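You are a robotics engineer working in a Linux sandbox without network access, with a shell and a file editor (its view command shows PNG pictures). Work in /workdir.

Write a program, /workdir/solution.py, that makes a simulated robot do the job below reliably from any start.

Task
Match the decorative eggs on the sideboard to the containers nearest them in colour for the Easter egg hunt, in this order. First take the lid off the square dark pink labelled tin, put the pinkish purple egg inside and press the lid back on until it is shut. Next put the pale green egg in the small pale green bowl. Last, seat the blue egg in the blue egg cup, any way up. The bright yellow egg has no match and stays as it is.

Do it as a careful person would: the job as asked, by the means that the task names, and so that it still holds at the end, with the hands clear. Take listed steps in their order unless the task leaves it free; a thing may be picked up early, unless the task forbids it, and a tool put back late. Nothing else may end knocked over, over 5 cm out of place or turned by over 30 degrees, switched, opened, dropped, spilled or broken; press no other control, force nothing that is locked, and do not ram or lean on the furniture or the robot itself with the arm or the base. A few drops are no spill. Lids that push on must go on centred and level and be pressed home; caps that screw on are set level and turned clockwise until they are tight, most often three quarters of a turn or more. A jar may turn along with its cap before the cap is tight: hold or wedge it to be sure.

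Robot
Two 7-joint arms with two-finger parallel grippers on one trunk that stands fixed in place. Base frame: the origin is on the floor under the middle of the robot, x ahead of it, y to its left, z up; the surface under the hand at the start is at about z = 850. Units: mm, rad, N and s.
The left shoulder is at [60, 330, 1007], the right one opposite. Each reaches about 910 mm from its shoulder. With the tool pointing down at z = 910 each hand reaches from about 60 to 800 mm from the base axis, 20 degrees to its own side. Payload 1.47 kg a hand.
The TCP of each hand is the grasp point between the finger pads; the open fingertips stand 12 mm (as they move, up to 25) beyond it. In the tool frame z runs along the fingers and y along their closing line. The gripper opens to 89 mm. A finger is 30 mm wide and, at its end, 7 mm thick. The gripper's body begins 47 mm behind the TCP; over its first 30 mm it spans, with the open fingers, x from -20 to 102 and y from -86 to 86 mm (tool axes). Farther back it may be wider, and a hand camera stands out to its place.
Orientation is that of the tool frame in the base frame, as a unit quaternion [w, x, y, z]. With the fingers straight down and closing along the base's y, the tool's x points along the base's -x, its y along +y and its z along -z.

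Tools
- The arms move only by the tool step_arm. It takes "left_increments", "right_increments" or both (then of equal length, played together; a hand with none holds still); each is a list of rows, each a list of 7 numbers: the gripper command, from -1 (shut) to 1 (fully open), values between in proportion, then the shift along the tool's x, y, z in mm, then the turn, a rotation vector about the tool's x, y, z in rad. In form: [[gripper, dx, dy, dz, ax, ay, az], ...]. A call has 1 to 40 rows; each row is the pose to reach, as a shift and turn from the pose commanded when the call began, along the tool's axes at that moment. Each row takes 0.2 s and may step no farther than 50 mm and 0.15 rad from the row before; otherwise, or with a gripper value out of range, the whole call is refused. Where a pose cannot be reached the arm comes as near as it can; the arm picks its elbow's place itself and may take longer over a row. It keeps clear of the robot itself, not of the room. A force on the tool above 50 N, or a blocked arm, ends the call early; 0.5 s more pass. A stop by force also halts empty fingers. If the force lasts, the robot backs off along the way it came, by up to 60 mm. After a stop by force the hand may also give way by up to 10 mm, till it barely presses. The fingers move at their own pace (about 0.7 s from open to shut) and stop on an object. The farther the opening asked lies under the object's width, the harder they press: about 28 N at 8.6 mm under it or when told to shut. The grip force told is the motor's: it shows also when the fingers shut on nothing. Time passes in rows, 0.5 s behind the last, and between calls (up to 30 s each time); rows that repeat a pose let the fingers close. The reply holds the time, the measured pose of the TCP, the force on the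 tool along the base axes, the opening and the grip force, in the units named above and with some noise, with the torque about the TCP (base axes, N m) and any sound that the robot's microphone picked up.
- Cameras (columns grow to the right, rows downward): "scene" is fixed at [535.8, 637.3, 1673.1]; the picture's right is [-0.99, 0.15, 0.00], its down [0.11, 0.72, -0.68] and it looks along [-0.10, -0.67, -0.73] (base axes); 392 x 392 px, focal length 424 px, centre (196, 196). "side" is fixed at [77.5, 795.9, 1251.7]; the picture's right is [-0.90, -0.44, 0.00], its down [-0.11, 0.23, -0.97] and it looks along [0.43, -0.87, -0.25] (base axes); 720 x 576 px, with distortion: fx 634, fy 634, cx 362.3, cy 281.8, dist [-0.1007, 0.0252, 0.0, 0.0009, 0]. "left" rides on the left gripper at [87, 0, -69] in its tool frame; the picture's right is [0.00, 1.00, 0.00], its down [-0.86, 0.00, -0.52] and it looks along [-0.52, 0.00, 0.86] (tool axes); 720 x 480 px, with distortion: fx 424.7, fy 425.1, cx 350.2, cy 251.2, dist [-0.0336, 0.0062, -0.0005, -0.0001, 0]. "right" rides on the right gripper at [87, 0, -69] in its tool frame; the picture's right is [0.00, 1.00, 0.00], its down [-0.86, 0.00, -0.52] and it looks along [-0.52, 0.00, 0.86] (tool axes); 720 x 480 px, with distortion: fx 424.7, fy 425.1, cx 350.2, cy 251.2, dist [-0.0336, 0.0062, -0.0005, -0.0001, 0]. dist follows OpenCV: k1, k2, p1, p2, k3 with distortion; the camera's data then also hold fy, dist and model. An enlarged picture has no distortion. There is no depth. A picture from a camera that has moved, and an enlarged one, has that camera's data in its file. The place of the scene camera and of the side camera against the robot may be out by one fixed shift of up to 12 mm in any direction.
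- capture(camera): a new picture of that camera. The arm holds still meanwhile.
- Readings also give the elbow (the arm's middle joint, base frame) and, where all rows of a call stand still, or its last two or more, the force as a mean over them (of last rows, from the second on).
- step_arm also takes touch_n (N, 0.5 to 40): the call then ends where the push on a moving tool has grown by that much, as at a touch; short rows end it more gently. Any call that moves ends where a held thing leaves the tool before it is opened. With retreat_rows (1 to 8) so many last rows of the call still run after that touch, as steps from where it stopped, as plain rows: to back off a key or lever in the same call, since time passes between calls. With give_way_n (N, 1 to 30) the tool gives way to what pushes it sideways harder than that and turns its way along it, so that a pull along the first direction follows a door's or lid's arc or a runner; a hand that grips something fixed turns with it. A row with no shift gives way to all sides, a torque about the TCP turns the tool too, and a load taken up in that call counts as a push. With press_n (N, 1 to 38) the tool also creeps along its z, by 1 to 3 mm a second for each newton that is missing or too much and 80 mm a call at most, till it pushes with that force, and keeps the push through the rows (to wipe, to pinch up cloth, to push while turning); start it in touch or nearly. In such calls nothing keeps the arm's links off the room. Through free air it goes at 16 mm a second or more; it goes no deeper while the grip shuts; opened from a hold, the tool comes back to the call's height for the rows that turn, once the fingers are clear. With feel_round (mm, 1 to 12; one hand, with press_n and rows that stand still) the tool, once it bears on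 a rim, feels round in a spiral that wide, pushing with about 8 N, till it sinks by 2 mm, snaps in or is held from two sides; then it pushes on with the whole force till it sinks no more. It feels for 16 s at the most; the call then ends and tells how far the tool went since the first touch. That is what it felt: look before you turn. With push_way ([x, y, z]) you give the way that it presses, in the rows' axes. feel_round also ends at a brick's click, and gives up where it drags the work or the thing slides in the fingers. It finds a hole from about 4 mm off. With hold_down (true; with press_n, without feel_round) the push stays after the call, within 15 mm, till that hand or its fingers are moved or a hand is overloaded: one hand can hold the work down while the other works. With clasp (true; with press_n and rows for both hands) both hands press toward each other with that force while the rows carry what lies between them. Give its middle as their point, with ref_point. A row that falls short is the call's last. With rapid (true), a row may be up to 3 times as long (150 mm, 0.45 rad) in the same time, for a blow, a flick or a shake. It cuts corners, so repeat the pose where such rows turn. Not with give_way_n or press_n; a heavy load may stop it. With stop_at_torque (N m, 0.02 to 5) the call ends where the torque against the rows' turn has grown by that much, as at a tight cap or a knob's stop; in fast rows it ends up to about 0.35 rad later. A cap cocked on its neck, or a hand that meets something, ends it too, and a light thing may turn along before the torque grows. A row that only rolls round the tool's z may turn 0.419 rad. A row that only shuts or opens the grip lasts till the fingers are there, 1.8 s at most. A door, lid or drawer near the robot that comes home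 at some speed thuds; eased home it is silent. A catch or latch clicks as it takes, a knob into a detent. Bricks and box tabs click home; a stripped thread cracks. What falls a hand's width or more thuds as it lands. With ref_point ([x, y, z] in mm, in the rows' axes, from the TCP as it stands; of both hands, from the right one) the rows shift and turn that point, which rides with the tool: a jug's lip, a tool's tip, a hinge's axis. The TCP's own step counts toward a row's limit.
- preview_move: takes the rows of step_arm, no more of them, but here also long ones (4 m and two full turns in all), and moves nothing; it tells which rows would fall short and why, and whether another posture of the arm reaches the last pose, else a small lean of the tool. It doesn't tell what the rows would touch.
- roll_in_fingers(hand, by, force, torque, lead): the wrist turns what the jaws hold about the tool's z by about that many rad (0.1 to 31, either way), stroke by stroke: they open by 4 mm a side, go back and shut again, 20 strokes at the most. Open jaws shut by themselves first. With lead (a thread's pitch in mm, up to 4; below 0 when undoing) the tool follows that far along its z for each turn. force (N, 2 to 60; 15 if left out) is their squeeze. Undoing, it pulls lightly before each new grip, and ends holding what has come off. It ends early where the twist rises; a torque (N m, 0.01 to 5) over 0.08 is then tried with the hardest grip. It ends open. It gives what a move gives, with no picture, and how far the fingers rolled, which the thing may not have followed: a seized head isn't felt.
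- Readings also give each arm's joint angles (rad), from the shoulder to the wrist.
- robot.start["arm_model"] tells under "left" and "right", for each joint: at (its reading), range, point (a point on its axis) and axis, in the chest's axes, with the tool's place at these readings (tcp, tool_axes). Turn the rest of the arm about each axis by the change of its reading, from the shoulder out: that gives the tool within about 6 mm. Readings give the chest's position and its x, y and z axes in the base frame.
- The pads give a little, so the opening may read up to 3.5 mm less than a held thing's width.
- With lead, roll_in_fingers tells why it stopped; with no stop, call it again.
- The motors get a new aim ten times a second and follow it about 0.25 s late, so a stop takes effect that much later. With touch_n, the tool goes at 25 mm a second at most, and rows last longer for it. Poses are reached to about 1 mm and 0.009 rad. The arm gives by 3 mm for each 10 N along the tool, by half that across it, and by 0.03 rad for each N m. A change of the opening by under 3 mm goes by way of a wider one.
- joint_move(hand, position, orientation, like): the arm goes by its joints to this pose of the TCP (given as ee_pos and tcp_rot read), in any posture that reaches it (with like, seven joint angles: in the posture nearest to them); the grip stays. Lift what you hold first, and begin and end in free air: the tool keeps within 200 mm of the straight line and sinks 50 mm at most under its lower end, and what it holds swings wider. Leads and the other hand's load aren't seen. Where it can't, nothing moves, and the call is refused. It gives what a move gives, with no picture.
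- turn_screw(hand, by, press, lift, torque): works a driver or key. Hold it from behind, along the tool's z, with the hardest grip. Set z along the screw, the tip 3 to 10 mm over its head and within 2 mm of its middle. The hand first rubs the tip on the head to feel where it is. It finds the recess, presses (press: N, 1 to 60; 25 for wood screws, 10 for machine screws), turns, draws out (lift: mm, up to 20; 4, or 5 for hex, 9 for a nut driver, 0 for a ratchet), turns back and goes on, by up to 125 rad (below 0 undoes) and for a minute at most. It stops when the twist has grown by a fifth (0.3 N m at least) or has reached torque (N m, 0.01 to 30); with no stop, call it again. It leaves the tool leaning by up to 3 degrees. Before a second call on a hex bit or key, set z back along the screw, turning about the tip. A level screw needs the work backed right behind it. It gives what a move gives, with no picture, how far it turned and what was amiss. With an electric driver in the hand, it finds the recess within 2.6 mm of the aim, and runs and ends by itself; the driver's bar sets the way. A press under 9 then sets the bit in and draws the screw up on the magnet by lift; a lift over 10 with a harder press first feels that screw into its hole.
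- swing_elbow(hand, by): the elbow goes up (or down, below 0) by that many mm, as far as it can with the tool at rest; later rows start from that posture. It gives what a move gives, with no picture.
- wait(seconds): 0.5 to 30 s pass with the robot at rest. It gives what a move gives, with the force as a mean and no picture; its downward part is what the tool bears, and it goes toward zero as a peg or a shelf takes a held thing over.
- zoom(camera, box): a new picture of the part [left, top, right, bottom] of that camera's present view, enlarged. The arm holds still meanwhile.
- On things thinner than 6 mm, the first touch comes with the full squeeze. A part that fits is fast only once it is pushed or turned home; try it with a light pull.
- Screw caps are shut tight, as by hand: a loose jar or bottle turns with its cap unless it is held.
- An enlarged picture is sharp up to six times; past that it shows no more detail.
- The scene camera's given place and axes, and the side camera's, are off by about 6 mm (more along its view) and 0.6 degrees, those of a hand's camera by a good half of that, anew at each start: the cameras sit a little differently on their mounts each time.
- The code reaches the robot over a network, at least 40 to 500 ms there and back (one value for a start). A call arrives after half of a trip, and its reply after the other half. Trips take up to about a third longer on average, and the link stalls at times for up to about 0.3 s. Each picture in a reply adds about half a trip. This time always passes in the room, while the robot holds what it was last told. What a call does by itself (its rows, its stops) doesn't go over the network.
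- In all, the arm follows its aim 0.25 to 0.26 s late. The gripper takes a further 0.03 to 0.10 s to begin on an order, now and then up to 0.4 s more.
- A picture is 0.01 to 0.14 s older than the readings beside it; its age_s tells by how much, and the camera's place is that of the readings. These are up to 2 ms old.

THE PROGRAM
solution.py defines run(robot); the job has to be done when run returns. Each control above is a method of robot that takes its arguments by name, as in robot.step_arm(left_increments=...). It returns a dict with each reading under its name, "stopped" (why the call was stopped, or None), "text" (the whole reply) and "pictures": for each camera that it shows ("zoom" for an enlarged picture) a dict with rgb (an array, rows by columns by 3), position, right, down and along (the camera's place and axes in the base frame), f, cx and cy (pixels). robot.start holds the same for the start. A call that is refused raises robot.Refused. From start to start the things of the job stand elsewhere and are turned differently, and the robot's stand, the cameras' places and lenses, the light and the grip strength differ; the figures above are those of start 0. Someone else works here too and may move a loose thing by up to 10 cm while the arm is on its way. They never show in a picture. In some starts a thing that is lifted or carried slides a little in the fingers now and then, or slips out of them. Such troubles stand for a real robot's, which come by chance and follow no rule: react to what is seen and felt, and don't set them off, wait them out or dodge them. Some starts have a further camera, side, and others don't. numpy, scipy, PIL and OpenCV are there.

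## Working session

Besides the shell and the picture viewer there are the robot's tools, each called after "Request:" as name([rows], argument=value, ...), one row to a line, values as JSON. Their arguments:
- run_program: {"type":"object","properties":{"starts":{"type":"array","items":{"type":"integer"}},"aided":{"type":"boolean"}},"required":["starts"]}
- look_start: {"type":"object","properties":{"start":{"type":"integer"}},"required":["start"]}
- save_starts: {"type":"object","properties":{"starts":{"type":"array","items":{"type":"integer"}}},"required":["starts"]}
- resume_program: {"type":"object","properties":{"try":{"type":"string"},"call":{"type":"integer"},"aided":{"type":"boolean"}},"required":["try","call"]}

Start 0 reads:
clock: 0.0
left_ee_pos: [363.6, 145.2, 1254.8]
left_tcp_rot: [0.0, 0.001, 1.0, 0.0]
left_contact_force: [0.4, -0.3, 0.0]
left_ft_torque: [0.01, -0.04, -0.02]
left_gripper_width: 88.8
left_grasp_force: 0.1
left_joint angles: [0.808, -0.222, -0.202, 1.412, -0.047, 1.946, -2.548]
left_elbow: [56.4, 349.0, 1307.1]
right_ee_pos: [364.2, -143.9, 1203.4]
right_tcp_rot: [0.0, 0.001, 1.0, 0.0]
right_contact_force: [1.2, -0.2, -0.2]
right_ft_torque: [-0.03, 0.02, -0.02]
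right_gripper_width: 88.3
right_grasp_force: 0.1
right_joint angles: [1.143, -0.347, -0.431, 1.66, -0.147, 1.796, -2.438]
right_elbow: [57.1, -390.0, 1299.9]
chest position: [0.1, -0.2, 1007.0]
chest axes: [[1.0, -0.0004, 0.0], [0.0004, 1.0, 0.0], [0.0, 0.0, 1.0]]
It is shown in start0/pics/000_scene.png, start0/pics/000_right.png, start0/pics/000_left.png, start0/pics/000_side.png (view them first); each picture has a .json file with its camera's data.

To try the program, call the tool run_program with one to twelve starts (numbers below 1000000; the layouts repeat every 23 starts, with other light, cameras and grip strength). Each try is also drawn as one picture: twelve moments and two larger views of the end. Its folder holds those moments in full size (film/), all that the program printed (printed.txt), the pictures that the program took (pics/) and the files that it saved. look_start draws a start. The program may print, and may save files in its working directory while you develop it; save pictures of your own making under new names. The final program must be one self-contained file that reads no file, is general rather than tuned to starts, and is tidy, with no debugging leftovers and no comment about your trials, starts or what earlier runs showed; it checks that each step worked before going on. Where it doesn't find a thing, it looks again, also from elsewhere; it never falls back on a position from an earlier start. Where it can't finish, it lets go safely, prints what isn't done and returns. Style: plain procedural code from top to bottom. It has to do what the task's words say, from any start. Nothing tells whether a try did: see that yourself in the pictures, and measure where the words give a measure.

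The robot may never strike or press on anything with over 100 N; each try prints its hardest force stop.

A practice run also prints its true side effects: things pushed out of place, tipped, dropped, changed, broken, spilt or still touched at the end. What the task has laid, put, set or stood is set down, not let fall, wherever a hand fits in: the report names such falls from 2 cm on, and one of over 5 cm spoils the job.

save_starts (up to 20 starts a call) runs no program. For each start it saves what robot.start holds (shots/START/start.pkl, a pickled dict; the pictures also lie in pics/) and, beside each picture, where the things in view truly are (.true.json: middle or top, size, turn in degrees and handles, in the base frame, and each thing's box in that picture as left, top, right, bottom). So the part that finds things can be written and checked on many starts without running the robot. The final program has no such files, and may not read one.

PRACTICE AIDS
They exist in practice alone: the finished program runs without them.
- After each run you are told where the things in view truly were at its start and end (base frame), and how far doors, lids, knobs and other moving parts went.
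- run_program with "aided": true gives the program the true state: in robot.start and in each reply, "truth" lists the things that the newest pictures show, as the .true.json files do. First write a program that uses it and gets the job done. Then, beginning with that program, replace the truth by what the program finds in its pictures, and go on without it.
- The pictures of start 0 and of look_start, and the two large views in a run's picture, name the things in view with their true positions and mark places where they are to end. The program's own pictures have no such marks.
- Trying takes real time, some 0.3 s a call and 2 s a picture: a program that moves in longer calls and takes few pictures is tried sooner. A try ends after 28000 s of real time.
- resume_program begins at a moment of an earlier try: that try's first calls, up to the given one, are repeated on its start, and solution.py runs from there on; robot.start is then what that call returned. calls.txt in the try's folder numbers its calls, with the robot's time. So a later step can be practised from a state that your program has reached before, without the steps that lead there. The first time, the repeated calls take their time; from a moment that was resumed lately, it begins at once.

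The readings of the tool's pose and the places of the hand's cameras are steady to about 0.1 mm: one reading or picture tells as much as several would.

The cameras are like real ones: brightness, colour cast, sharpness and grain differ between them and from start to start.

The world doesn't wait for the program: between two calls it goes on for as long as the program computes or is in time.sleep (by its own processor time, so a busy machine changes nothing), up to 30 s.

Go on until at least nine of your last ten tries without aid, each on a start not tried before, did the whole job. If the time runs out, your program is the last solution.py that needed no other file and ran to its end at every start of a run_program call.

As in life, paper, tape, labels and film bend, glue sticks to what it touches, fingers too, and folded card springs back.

```bash
cd /workdir; ls -laR . | head -50; cat start0/pics/*.json; nproc; free -g; python3 -c "import cv2,scipy,numpy;print(cv2.__version__,scipy.__version__,numpy.__version__)"
```

```text
.:
total 16
drwxr-xr-x  4 agent agent 4096 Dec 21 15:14 .
drwxr-xr-x 22 root  root  4096 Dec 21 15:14 ..
drwxr-xr-x  2 agent agent 4096 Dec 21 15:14 pics
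drwxr-xr-x  3 agent agent 4096 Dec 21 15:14 start0

./pics:
total 8
drwxr-xr-x 2 agent agent 4096 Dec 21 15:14 .
drwxr-xr-x 4 agent agent 4096 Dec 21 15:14 ..

./start0:
total 12
drwxr-xr-x 3 agent agent 4096 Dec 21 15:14 .
drwxr-xr-x 4 agent agent 4096 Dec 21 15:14 ..
drwxr-xr-x 2 agent agent 4096 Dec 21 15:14 pics

./start0/pics:
total 1440
drwxr-xr-x 2 agent agent   4096 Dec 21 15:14 .
drwxr-xr-x 3 agent agent   4096 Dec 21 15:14 ..
-rw-r--r-- 1 agent agent    274 Jan  1  1970 000_left.json
-rw-r--r-- 1 agent agent 379439 Jan  1  1970 000_left.png
-rw-r--r-- 1 agent agent    276 Jan  1  1970 000_right.json
-rw-r--r-- 1 agent agent 383443 Jan  1  1970 000_right.png
-rw-r--r-- 1 agent agent    195 Jan  1  1970 000_scene.json
-rw-r--r-- 1 agent agent 213082 Jan  1  1970 000_scene.png
-rw-r--r-- 1 agent agent    270 Jan  1  1970 000_side.json
-rw-r--r-- 1 agent agent 465231 Jan  1  1970 000_side.png
{"position": [277.1, 145.2, 1323.4], "right": [0.0015, 1.0, -0.001], "down": [0.8556, -0.0008, 0.5177], "along": [0.5177, -0.0017, -0.8556], "f": 424.7, "cx": 350.2, "cy": 251.2, "fy": 425.1, "dist": [-0.0336, 0.0062, -0.0005, -0.0001, 0], "model": "radial", "age_s": 0.053}{"position": [278.0, -143.2, 1272.1], "right": [0.0013, 1.0, -0.0011], "down": [0.8557, -0.0006, 0.5174], "along": [0.5174, -0.0016, -0.8557], "f": 424.7, "cx": 350.2, "cy": 251.2, "fy": 425.1, "dist": [-0.0336, 0.0062, -0.0005, -0.0001, 0], "model": "radial", "age_s": 0.037}{"position": [535.8, 637.3, 1673.1], "right": [-0.9884, 0.1516, 0.0], "down": [0.1108, 0.7225, -0.6824], "along": [-0.1035, -0.6745, -0.731], "f": 423.7, "cx": 196.0, "cy": 196.0, "age_s": 0.073}{"position": [77.5, 795.9, 1251.7], "right": [-0.8959, -0.4442, 0.0], "down": [-0.1118, 0.2256, -0.9678], "along": [0.4299, -0.867, -0.2518], "f":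 634.0, "cx": 362.3, "cy": 281.8, "fy": 634.0, "dist": [-0.1007, 0.0252, 0.0, 0.0009, 0], "model": "radial", "age_s": 0.064}2
               total        used        free      shared  buff/cache   available
Mem:               3           0           3           0           0           3
Swap:              0           0           0
4.12.0 1.16.1 2.3.5
```

View /workdir/start0/pics/000_scene.png

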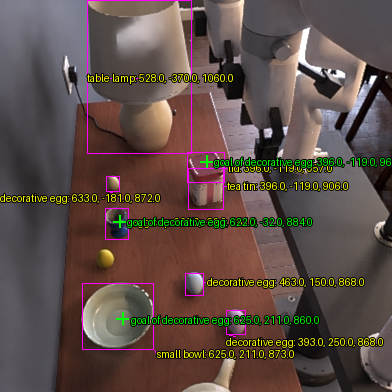

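View /workdir/start0/pics/000_right.png

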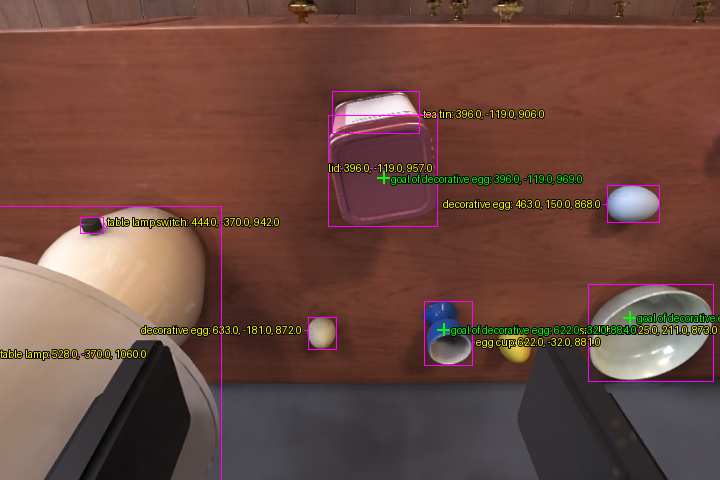

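View /workdir/start0/pics/000_left.png

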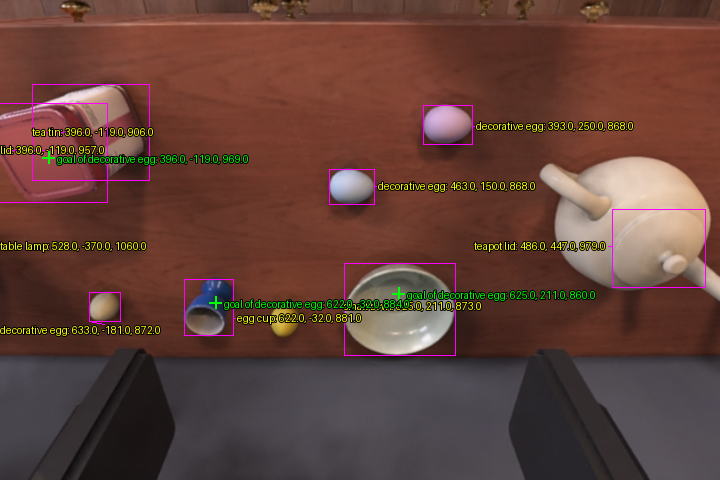

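View /workdir/start0/pics/000_side.png

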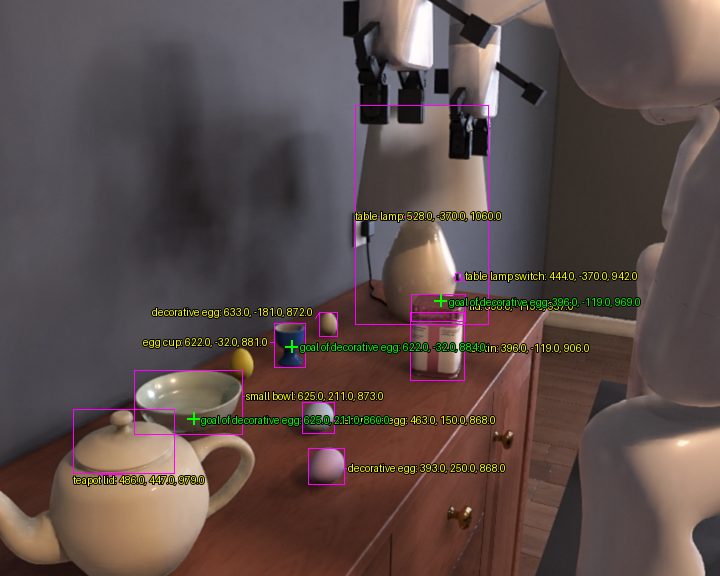

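Request:
save_starts(starts=[0,1,2,3,4,5,6,7,8,9,10,11,12,13,14,15,16,17,18,19])

```text
shots/0: start.pkl, pics/000_scene.true.json, pics/000_right.true.json, pics/000_left.true.json, pics/000_side.true.json
shots/1: start.pkl, pics/000_scene.true.json, pics/000_right.true.json, pics/000_left.true.json, pics/000_side.true.json
shots/2: start.pkl, pics/000_scene.true.json, pics/000_right.true.json, pics/000_left.true.json, pics/000_side.true.json
shots/3: start.pkl, pics/000_scene.true.json, pics/000_right.true.json, pics/000_left.true.json, pics/000_side.true.json
shots/4: start.pkl, pics/000_scene.true.json, pics/000_right.true.json, pics/000_left.true.json, pics/000_side.true.json
shots/5: start.pkl, pics/000_scene.true.json, pics/000_right.true.json, pics/000_left.true.json, pics/000_side.true.json
shots/6: start.pkl, pics/000_scene.true.json, pics/000_right.true.json, pics/000_left.true.json, pics/000_side.true.json
shots/7: start.pkl, pics/000_scene.true.json, pics/000_right.true.json, pics/000_left.true.json, pics/000_side.true.json
shots/8: start.pkl, pics/000_scene.true.json, pics/000_right.true.json, pics/000_left.true.json, pics/000_side.true.json
shots/9: start.pkl, pics/000_scene.true.json, pics/000_right.true.json, pics/000_left.true.json, pics/000_side.true.json
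shots/10: start.pkl, pics/000_scene.true.json, pics/000_right.true.json, pics/000_left.true.json, pics/000_side.true.json
shots/11: start.pkl, pics/000_scene.true.json, pics/000_right.true.json, pics/000_left.true.json, pics/000_side.true.json
shots/12: start.pkl, pics/000_scene.true.json, pics/000_right.true.json, pics/000_left.true.json, pics/000_side.true.json
shots/13: start.pkl, pics/000_scene.true.json, pics/000_right.true.json, pics/000_left.true.json, pics/000_side.true.json
shots/14: start.pkl, pics/000_scene.true.json, pics/000_right.true.json, pics/000_left.true.json, pics/000_side.true.json
shots/15: start.pkl, pics/000_scene.true.json, pics/000_right.true.json, pics/000_left.true.json, pics/000_side.true.json
shots/16: start.pkl, pics/000_scene.true.json, pics/000_right.true.json, pics/000_left.true.json, pics/000_side.true.json
shots/17: start.pkl, pics/000_scene.true.json, pics/000_right.true.json, pics/000_left.true.json, pics/000_side.true.json
shots/18: start.pkl, pics/000_scene.true.json, pics/000_right.true.json, pics/000_left.true.json, pics/000_side.true.json
shots/19: start.pkl, pics/000_scene.true.json, pics/000_right.true.json, pics/000_left.true.json, pics/000_side.true.json
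```

```bash
cd /workdir; ls shots/0 shots/0/pics; for c in scene right left side; do cat shots/0/pics/000_$c.true.json; echo; done; python3 -c "
import pickle
s=pickle.load(open('shots/0/start.pkl','rb'))
for k,v in s.items():
    if k=='pictures':
        for c,p in v.items(): print(c,{a:(b if a!='rgb' else b.shape) for a,b in p.items()})
    else: print(k,v)
"
```

```text
shots/0:
pics
start.pkl

shots/0/pics:
000_left.json
000_left.png
000_left.true.json
000_right.json
000_right.png
000_right.true.json
000_scene.json
000_scene.png
000_scene.true.json
000_side.json
000_side.png
000_side.true.json
{"time_s": 0.0, "things": [{"name": "tea tin", "centre": [396.0, -119.0, 906.0], "size": [74.0, 74.0, 113.0], "yaw": 10.0, "tilt": 0, "foot_top_z": [850.0, 963.0], "box": [188, 168, 223, 209]}, {"name": "decorative egg", "centre": [393.0, 250.0, 868.0], "size": [38.0, 36.0, 50.0], "yaw": 180.0, "tilt": 87, "foot_top_z": [849.0, 887.0], "box": [226, 310, 245, 334]}, {"name": "decorative egg", "centre": [633.0, -181.0, 872.0], "size": [34.0, 32.0, 44.0], "yaw": 47.0, "tilt": 0, "foot_top_z": [850.0, 894.0], "box": [106, 176, 119, 191]}, {"name": "small bowl", "centre": [625.0, 211.0, 873.0], "size": [140.0, 136.0, 46.0], "yaw": -97.0, "tilt": 0, "foot_top_z": [850.0, 896.0], "box": [82, 283, 153, 349]}, {"name": "decorative egg", "centre": [463.0, 150.0, 868.0], "size": [38.0, 36.0, 50.0], "yaw": 180.0, "tilt": 87, "foot_top_z": [849.0, 887.0], "box": [185, 273, 203, 295]}, {"name": "egg cup", "centre": [622.0, -32.0, 881.0], "size": [50.0, 50.0, 62.0], "yaw": -142.0, "tilt": 0, "foot_top_z": [850.0, 912.0], "box": [105, 208, 128, 239]}, {"name": "lid", "centre": [396.0, -119.0, 957.0], "size": [82.0, 82.0, 18.0], "yaw": 10.0, "tilt": 0, "foot_top_z": [948.0, 966.0], "box": [187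, 152, 224, 182]}, {"name": "table lamp switch", "centre": [444.0, -370.0, 942.0], "handles": [[442.0, -370.0, 942.0]], "moves": "slides", "axis": [1.0, 0.0, 0.0], "now": -0.0, "shut_open": [0.0, 2.0]}, {"name": "table lamp", "centre": [528.0, -370.0, 1060.0], "size": [260.0, 260.0, 420.0], "yaw": -90.0, "tilt": 0, "foot_top_z": [850.0, 1270.0], "handles": [[528.0, -370.0, 1067.0]], "box": [87, 0, 191, 153]}, {"name": "teapot lid", "centre": [486.0, 447.0, 979.0], "size": [86.0, 86.0, 40.0], "yaw": -120.0, "tilt": 0, "foot_top_z": [959.0, 999.0], "handles": [[486.0, 447.0, 995.0]]}]}
{"time_s": 0.0, "things": [{"name": "tea tin", "centre": [396.0, -119.0, 906.0], "size": [74.0, 74.0, 113.0], "yaw": 10.0, "tilt": 0, "foot_top_z": [850.0, 963.0], "box": [332, 91, 419, 133]}, {"name": "decorative egg", "centre": [393.0, 250.0, 868.0], "size": [38.0, 36.0, 50.0], "yaw": 180.0, "tilt": 87, "foot_top_z": [849.0, 887.0]}, {"name": "decorative egg", "centre": [633.0, -181.0, 872.0], "size": [34.0, 32.0, 44.0], "yaw": 47.0, "tilt": 0, "foot_top_z": [850.0, 894.0], "box": [308, 317, 336, 349]}, {"name": "small bowl", "centre": [625.0, 211.0, 873.0], "size": [140.0, 136.0, 46.0], "yaw": -97.0, "tilt": 0, "foot_top_z": [850.0, 896.0], "box": [588, 284, 713, 381]}, {"name": "decorative egg", "centre": [463.0, 150.0, 868.0], "size": [38.0, 36.0, 50.0], "yaw": 180.0, "tilt": 87, "foot_top_z": [849.0, 887.0], "box": [607, 185, 659, 222]}, {"name": "egg cup", "centre": [622.0, -32.0, 881.0], "size": [50.0, 50.0, 62.0], "yaw": -142.0, "tilt": 0, "foot_top_z": [850.0, 912.0], "box": [424, 301, 472, 365]}, {"name": "lid", "centre": [396.0, -119.0, 957.0], "size": [82.0, 82.0, 18.0], "yaw": 10.0, "tilt": 0, "foot_top_z": [948.0, 966.0], "box": [328, 115, 437, 226]}, {"name": "table lamp switch",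 "centre": [444.0, -370.0, 942.0], "handles": [[442.0, -370.0, 942.0]], "moves": "slides", "axis": [1.0, 0.0, 0.0], "now": -0.0, "shut_open": [0.0, 2.0], "box": [80, 217, 103, 233]}, {"name": "table lamp", "centre": [528.0, -370.0, 1060.0], "size": [260.0, 260.0, 420.0], "yaw": -90.0, "tilt": 0, "foot_top_z": [850.0, 1270.0], "handles": [[528.0, -370.0, 1067.0]], "box": [-27, 206, 221, 506]}, {"name": "teapot lid", "centre": [486.0, 447.0, 979.0], "size": [86.0, 86.0, 40.0], "yaw": -120.0, "tilt": 0, "foot_top_z": [959.0, 999.0], "handles": [[486.0, 447.0, 995.0]]}]}
{"time_s": 0.0, "things": [{"name": "tea tin", "centre": [396.0, -119.0, 906.0], "size": [74.0, 74.0, 113.0], "yaw": 10.0, "tilt": 0, "foot_top_z": [850.0, 963.0], "box": [32, 84, 149, 180]}, {"name": "decorative egg", "centre": [393.0, 250.0, 868.0], "size": [38.0, 36.0, 50.0], "yaw": 180.0, "tilt": 87, "foot_top_z": [849.0, 887.0], "box": [423, 105, 472, 144]}, {"name": "decorative egg", "centre": [633.0, -181.0, 872.0], "size": [34.0, 32.0, 44.0], "yaw": 47.0, "tilt": 0, "foot_top_z": [850.0, 894.0], "box": [89, 292, 120, 321]}, {"name": "small bowl", "centre": [625.0, 211.0, 873.0], "size": [140.0, 136.0, 46.0], "yaw": -97.0, "tilt": 0, "foot_top_z": [850.0, 896.0], "box": [344, 263, 455, 355]}, {"name": "decorative egg", "centre": [463.0, 150.0, 868.0], "size": [38.0, 36.0, 50.0], "yaw": 180.0, "tilt": 87, "foot_top_z": [849.0, 887.0], "box": [329, 169, 374, 204]}, {"name": "egg cup", "centre": [622.0, -32.0, 881.0], "size": [50.0, 50.0, 62.0], "yaw": -142.0, "tilt": 0, "foot_top_z": [850.0, 912.0], "box": [184, 279, 233, 335]}, {"name": "lid", "centre": [396.0, -119.0, 957.0], "size": [82.0, 82.0, 18.0], "yaw": 10.0, "tilt": 0, "foot_top_z": [948.0, 966.0], "box": [-16, 103, 107, 202]}, {"name": "table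 lamp switch", "centre": [444.0, -370.0, 942.0], "handles": [[442.0, -370.0, 942.0]], "moves": "slides", "axis": [1.0, 0.0, 0.0], "now": -0.0, "shut_open": [0.0, 2.0]}, {"name": "table lamp", "centre": [528.0, -370.0, 1060.0], "size": [260.0, 260.0, 420.0], "yaw": -90.0, "tilt": 0, "foot_top_z": [850.0, 1270.0], "handles": [[528.0, -370.0, 1067.0]], "box": [-27, 214, -10, 281]}, {"name": "teapot lid", "centre": [486.0, 447.0, 979.0], "size": [86.0, 86.0, 40.0], "yaw": -120.0, "tilt": 0, "foot_top_z": [959.0, 999.0], "handles": [[486.0, 447.0, 995.0]], "box": [612, 209, 705, 287]}]}
{"time_s": 0.0, "things": [{"name": "tea tin", "centre": [396.0, -119.0, 906.0], "size": [74.0, 74.0, 113.0], "yaw": 10.0, "tilt": 0, "foot_top_z": [850.0, 963.0], "box": [410, 312, 464, 380]}, {"name": "decorative egg", "centre": [393.0, 250.0, 868.0], "size": [38.0, 36.0, 50.0], "yaw": 180.0, "tilt": 87, "foot_top_z": [849.0, 887.0], "box": [308, 448, 344, 484]}, {"name": "decorative egg", "centre": [633.0, -181.0, 872.0], "size": [34.0, 32.0, 44.0], "yaw": 47.0, "tilt": 0, "foot_top_z": [850.0, 894.0], "box": [319, 312, 337, 336]}, {"name": "small bowl", "centre": [625.0, 211.0, 873.0], "size": [140.0, 136.0, 46.0], "yaw": -97.0, "tilt": 0, "foot_top_z": [850.0, 896.0], "box": [134, 370, 242, 434]}, {"name": "decorative egg", "centre": [463.0, 150.0, 868.0], "size": [38.0, 36.0, 50.0], "yaw": 180.0, "tilt": 87, "foot_top_z": [849.0, 887.0], "box": [302, 402, 334, 433]}, {"name": "egg cup", "centre": [622.0, -32.0, 881.0], "size": [50.0, 50.0, 62.0], "yaw": -142.0, "tilt": 0, "foot_top_z": [850.0, 912.0], "box": [274, 323, 305, 367]}, {"name": "lid", "centre": [396.0, -119.0, 957.0], "size": [82.0, 82.0, 18.0], "yaw": 10.0, "tilt": 0, "foot_top_z": [948.0, 966.0], "box": [411, 294, 465, 321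]}, {"name": "table lamp switch", "centre": [444.0, -370.0, 942.0], "handles": [[442.0, -370.0, 942.0]], "moves": "slides", "axis": [1.0, 0.0, 0.0], "now": -0.0, "shut_open": [0.0, 2.0], "box": [455, 273, 461, 281]}, {"name": "table lamp", "centre": [528.0, -370.0, 1060.0], "size": [260.0, 260.0, 420.0], "yaw": -90.0, "tilt": 0, "foot_top_z": [850.0, 1270.0], "handles": [[528.0, -370.0, 1067.0]], "box": [355, 105, 488, 324]}, {"name": "teapot lid", "centre": [486.0, 447.0, 979.0], "size": [86.0, 86.0, 40.0], "yaw": -120.0, "tilt": 0, "foot_top_z": [959.0, 999.0], "handles": [[486.0, 447.0, 995.0]], "box": [73, 409, 174, 473]}]}
stopped None
text clock: 0.0
left_ee_pos: [363.6, 145.2, 1254.8]
left_tcp_rot: [0.0, 0.001, 1.0, 0.0]
left_contact_force: [0.4, -0.3, 0.0]
left_ft_torque: [0.01, -0.04, -0.02]
left_gripper_width: 88.8
left_grasp_force: 0.1
left_joint angles: [0.808, -0.222, -0.202, 1.412, -0.047, 1.946, -2.548]
left_elbow: [56.4, 349.0, 1307.1]
right_ee_pos: [364.2, -143.9, 1203.4]
right_tcp_rot: [0.0, 0.001, 1.0, 0.0]
right_contact_force: [1.2, -0.2, -0.2]
right_ft_torque: [-0.03, 0.02, -0.02]
right_gripper_width: 88.3
right_grasp_force: 0.1
right_joint angles: [1.143, -0.347, -0.431, 1.66, -0.147, 1.796, -2.438]
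right_elbow: [57.1, -390.0, 1299.9]
chest position: [0.1, -0.2, 1007.0]
chest axes: [[1.0, -0.0004, 0.0], [0.0004, 1.0, 0.0], [0.0, 0.0, 1.0]]
clock 0.0
left_ee_pos [363.6, 145.2, 1254.8]
left_tcp_rot [0.0, 0.001, 1.0, 0.0]
left_contact_force [0.4, -0.3, 0.0]
left_ft_torque [0.01, -0.04, -0.02]
left_gripper_width 88.8
left_grasp_force 0.1
left_joint angles [0.808, -0.222, -0.202, 1.412, -0.047, 1.946, -2.548]
left_elbow [56.4, 349.0, 1307.1]
right_ee_pos [364.2, -143.9, 1203.4]
right_tcp_rot [0.0, 0.001, 1.0, 0.0]
right_contact_force [1.2, -0.2, -0.2]
right_ft_torque [-0.03, 0.02, -0.02]
right_gripper_width 88.3
right_grasp_force 0.1
right_joint angles [1.143, -0.347, -0.431, 1.66, -0.147, 1.796, -2.438]
right_elbow [57.1, -390.0, 1299.9]
chest position [0.1, -0.2, 1007.0]
chest axes [[1.0, -0.0004, 0.0], [0.0004, 1.0, 0.0], [0.0, 0.0, 1.0]]
scene {'position': array([ 535.8,  637.3, 1673.1]), 'right': array([-0.9884,  0.1516,  0.    ]), 'down': array([ 0.1108,  0.7225, -0.6824]), 'along': array([-0.1035, -0.6745, -0.731 ]), 'f': 423.7, 'cx': 196.0, 'cy': 196.0, 'age_s': 0.073, 'rgb': (392, 392, 3)}
right {'position': array([ 278. , -143.2, 1272.1]), 'right': array([ 0.0013,  1.    , -0.0011]), 'down': array([ 8.557e-01, -6.000e-04,  5.174e-01]), 'along': array([ 0.5174, -0.0016, -0.8557]), 'f': 424.7, 'cx': 350.2, 'cy': 251.2, 'fy': 425.1, 'dist': array([-0.0336,  0.0062, -0.0005, -0.0001,  0.    ]), 'model': 'radial', 'age_s': 0.037, 'rgb': (480, 720, 3)}
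left {'position': array([ 277.1,  145.2, 1323.4]), 'right': array([ 0.0015,  1.    , -0.001 ]), 'down': array([ 8.556e-01, -8.000e-04,  5.177e-01]), 'along': array([ 0.5177, -0.0017, -0.8556]), 'f': 424.7, 'cx': 350.2, 'cy': 251.2, 'fy': 425.1, 'dist': array([-0.0336,  0.0062, -0.0005, -0.0001,  0.    ]), 'model': 'radial', 'age_s': 0.053, 'rgb': (480, 720, 3)}
side {'position': array([  77.5,  795.9, 1251.7]), 'right': array([-0.8959, -0.4442,  0.    ]), 'down': array([-0.1118,  0.2256, -0.9678]), 'along': array([ 0.4299, -0.867 , -0.2518]), 'f': 634.0, 'cx': 362.3, 'cy': 281.8, 'fy': 634.0, 'dist': array([-0.1007,  0.0252,  0.    ,  0.0009,  0.    ]), 'model': 'radial', 'age_s': 0.064, 'rgb': (576, 720, 3)}
arm_model {'left': {'at': [0.80896, -0.22096, -0.20193, 1.41215, -0.0473, 1.94534, -2.54766], 'range': [[-3.05433, 3.05433], [-2.02458, 2.05949], [-3.05433, 3.05433], [-0.05236, 3.15905], [-3.05433, 3.05433], [-1.65806, 3.10669], [-3.05433, 3.05433]], 'point': [[60.0, 330.0, 0.0], [60.0, 330.0, 0.0], [15.7, 376.5, 285.9], [57.9, 347.4, 297.1], [300.5, 187.8, 494.6], [300.5, 187.8, 494.6], [363.5, 145.2, 397.6]], 'axis': [[0.0, 0.0, -1.0], [0.7235, 0.6903, 0.0], [0.1513, -0.1585, -0.9757], [0.5738, 0.8178, -0.0439], [-0.7709, 0.5212, -0.3661], [0.5601, 0.8284, 0.0001], [-0.0003, 0.0001, 1.0]], 'slides': [False, False, False, False, False, False, False], 'tcp': [363.6, 145.2, 247.8], 'tool_axes': [[-1.0, 0.0006, -0.0003], [0.0006, 1.0, -0.0001], [0.0003, -0.0001, -1.0]]}, 'right': {'at': [1.14389, -0.34662, -0.4311, 1.65998, -0.14626, 1.79647, -2.4384], 'range': [[-3.05433, 3.05433], [-2.02458, 2.05949], [-3.05433, 3.05433], [-0.05236, 3.15905], [-3.05433, 3.05433], [-1.65806, 3.10669], [-3.05433, 3.05433]], 'point': [[60.0, -330.0, 0.0], [60.0, -330.0, 0.0], [18.8, -420.6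, 275.6], [57.3, -388.8, 291.8], [306.3, -192.8, 443.1], [306.3, -192.8, 443.1], [364.3, -143.7, 346.1]], 'axis': [[0.0, 0.0, 1.0], [-0.9103, 0.414, 0.0], [-0.1406, -0.3092, 0.9405], [-0.6642, 0.7339, 0.1419], [0.7438, 0.6299, 0.2237], [-0.6463, 0.7631, 0.0], [0.0, -0.0001, -1.0]], 'slides': [False, False, False, False, False, False, False], 'tcp': [364.3, -143.7, 196.3], 'tool_axes': [[-1.0, 0.0005, 0.0], [0.0005, 1.0, -0.0001], [0.0, -0.0001, -1.0]]}}
```

Request:
save_starts(starts=[20,21,22,23,24,25,26,27,28,29,30,31,32,33,34,35,36,37,38,39])

```text
shots/20: start.pkl, pics/000_scene.true.json, pics/000_right.true.json, pics/000_left.true.json, pics/000_side.true.json
shots/21: start.pkl, pics/000_scene.true.json, pics/000_right.true.json, pics/000_left.true.json, pics/000_side.true.json
shots/22: start.pkl, pics/000_scene.true.json, pics/000_right.true.json, pics/000_left.true.json, pics/000_side.true.json
shots/23: start.pkl, pics/000_scene.true.json, pics/000_right.true.json, pics/000_left.true.json, pics/000_side.true.json
shots/24: start.pkl, pics/000_scene.true.json, pics/000_right.true.json, pics/000_left.true.json, pics/000_side.true.json
shots/25: start.pkl, pics/000_scene.true.json, pics/000_right.true.json, pics/000_left.true.json, pics/000_side.true.json
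shots/26: start.pkl, pics/000_scene.true.json, pics/000_right.true.json, pics/000_left.true.json, pics/000_side.true.json
shots/27: start.pkl, pics/000_scene.true.json, pics/000_right.true.json, pics/000_left.true.json, pics/000_side.true.json
shots/28: start.pkl, pics/000_scene.true.json, pics/000_right.true.json, pics/000_left.true.json, pics/000_side.true.json
shots/29: start.pkl, pics/000_scene.true.json, pics/000_right.true.json, pics/000_left.true.json, pics/000_side.true.json
shots/30: start.pkl, pics/000_scene.true.json, pics/000_right.true.json, pics/000_left.true.json, pics/000_side.true.json
shots/31: start.pkl, pics/000_scene.true.json, pics/000_right.true.json, pics/000_left.true.json, pics/000_side.true.json
shots/32: start.pkl, pics/000_scene.true.json, pics/000_right.true.json, pics/000_left.true.json, pics/000_side.true.json
shots/33: start.pkl, pics/000_scene.true.json, pics/000_right.true.json, pics/000_left.true.json, pics/000_side.true.json
shots/34: start.pkl, pics/000_scene.true.json, pics/000_right.true.json, pics/000_left.true.json, pics/000_side.true.json
shots/35: start.pkl, pics/000_scene.true.json, pics/000_right.true.json, pics/000_left.true.json, pics/000_side.true.json
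shots/36: start.pkl, pics/000_scene.true.json, pics/000_right.true.json, pics/000_left.true.json, pics/000_side.true.json
shots/37: start.pkl, pics/000_scene.true.json, pics/000_right.true.json, pics/000_left.true.json, pics/000_side.true.json
shots/38: start.pkl, pics/000_scene.true.json, pics/000_right.true.json, pics/000_left.true.json, pics/000_side.true.json
shots/39: start.pkl, pics/000_scene.true.json, pics/000_right.true.json, pics/000_left.true.json, pics/000_side.true.json
```

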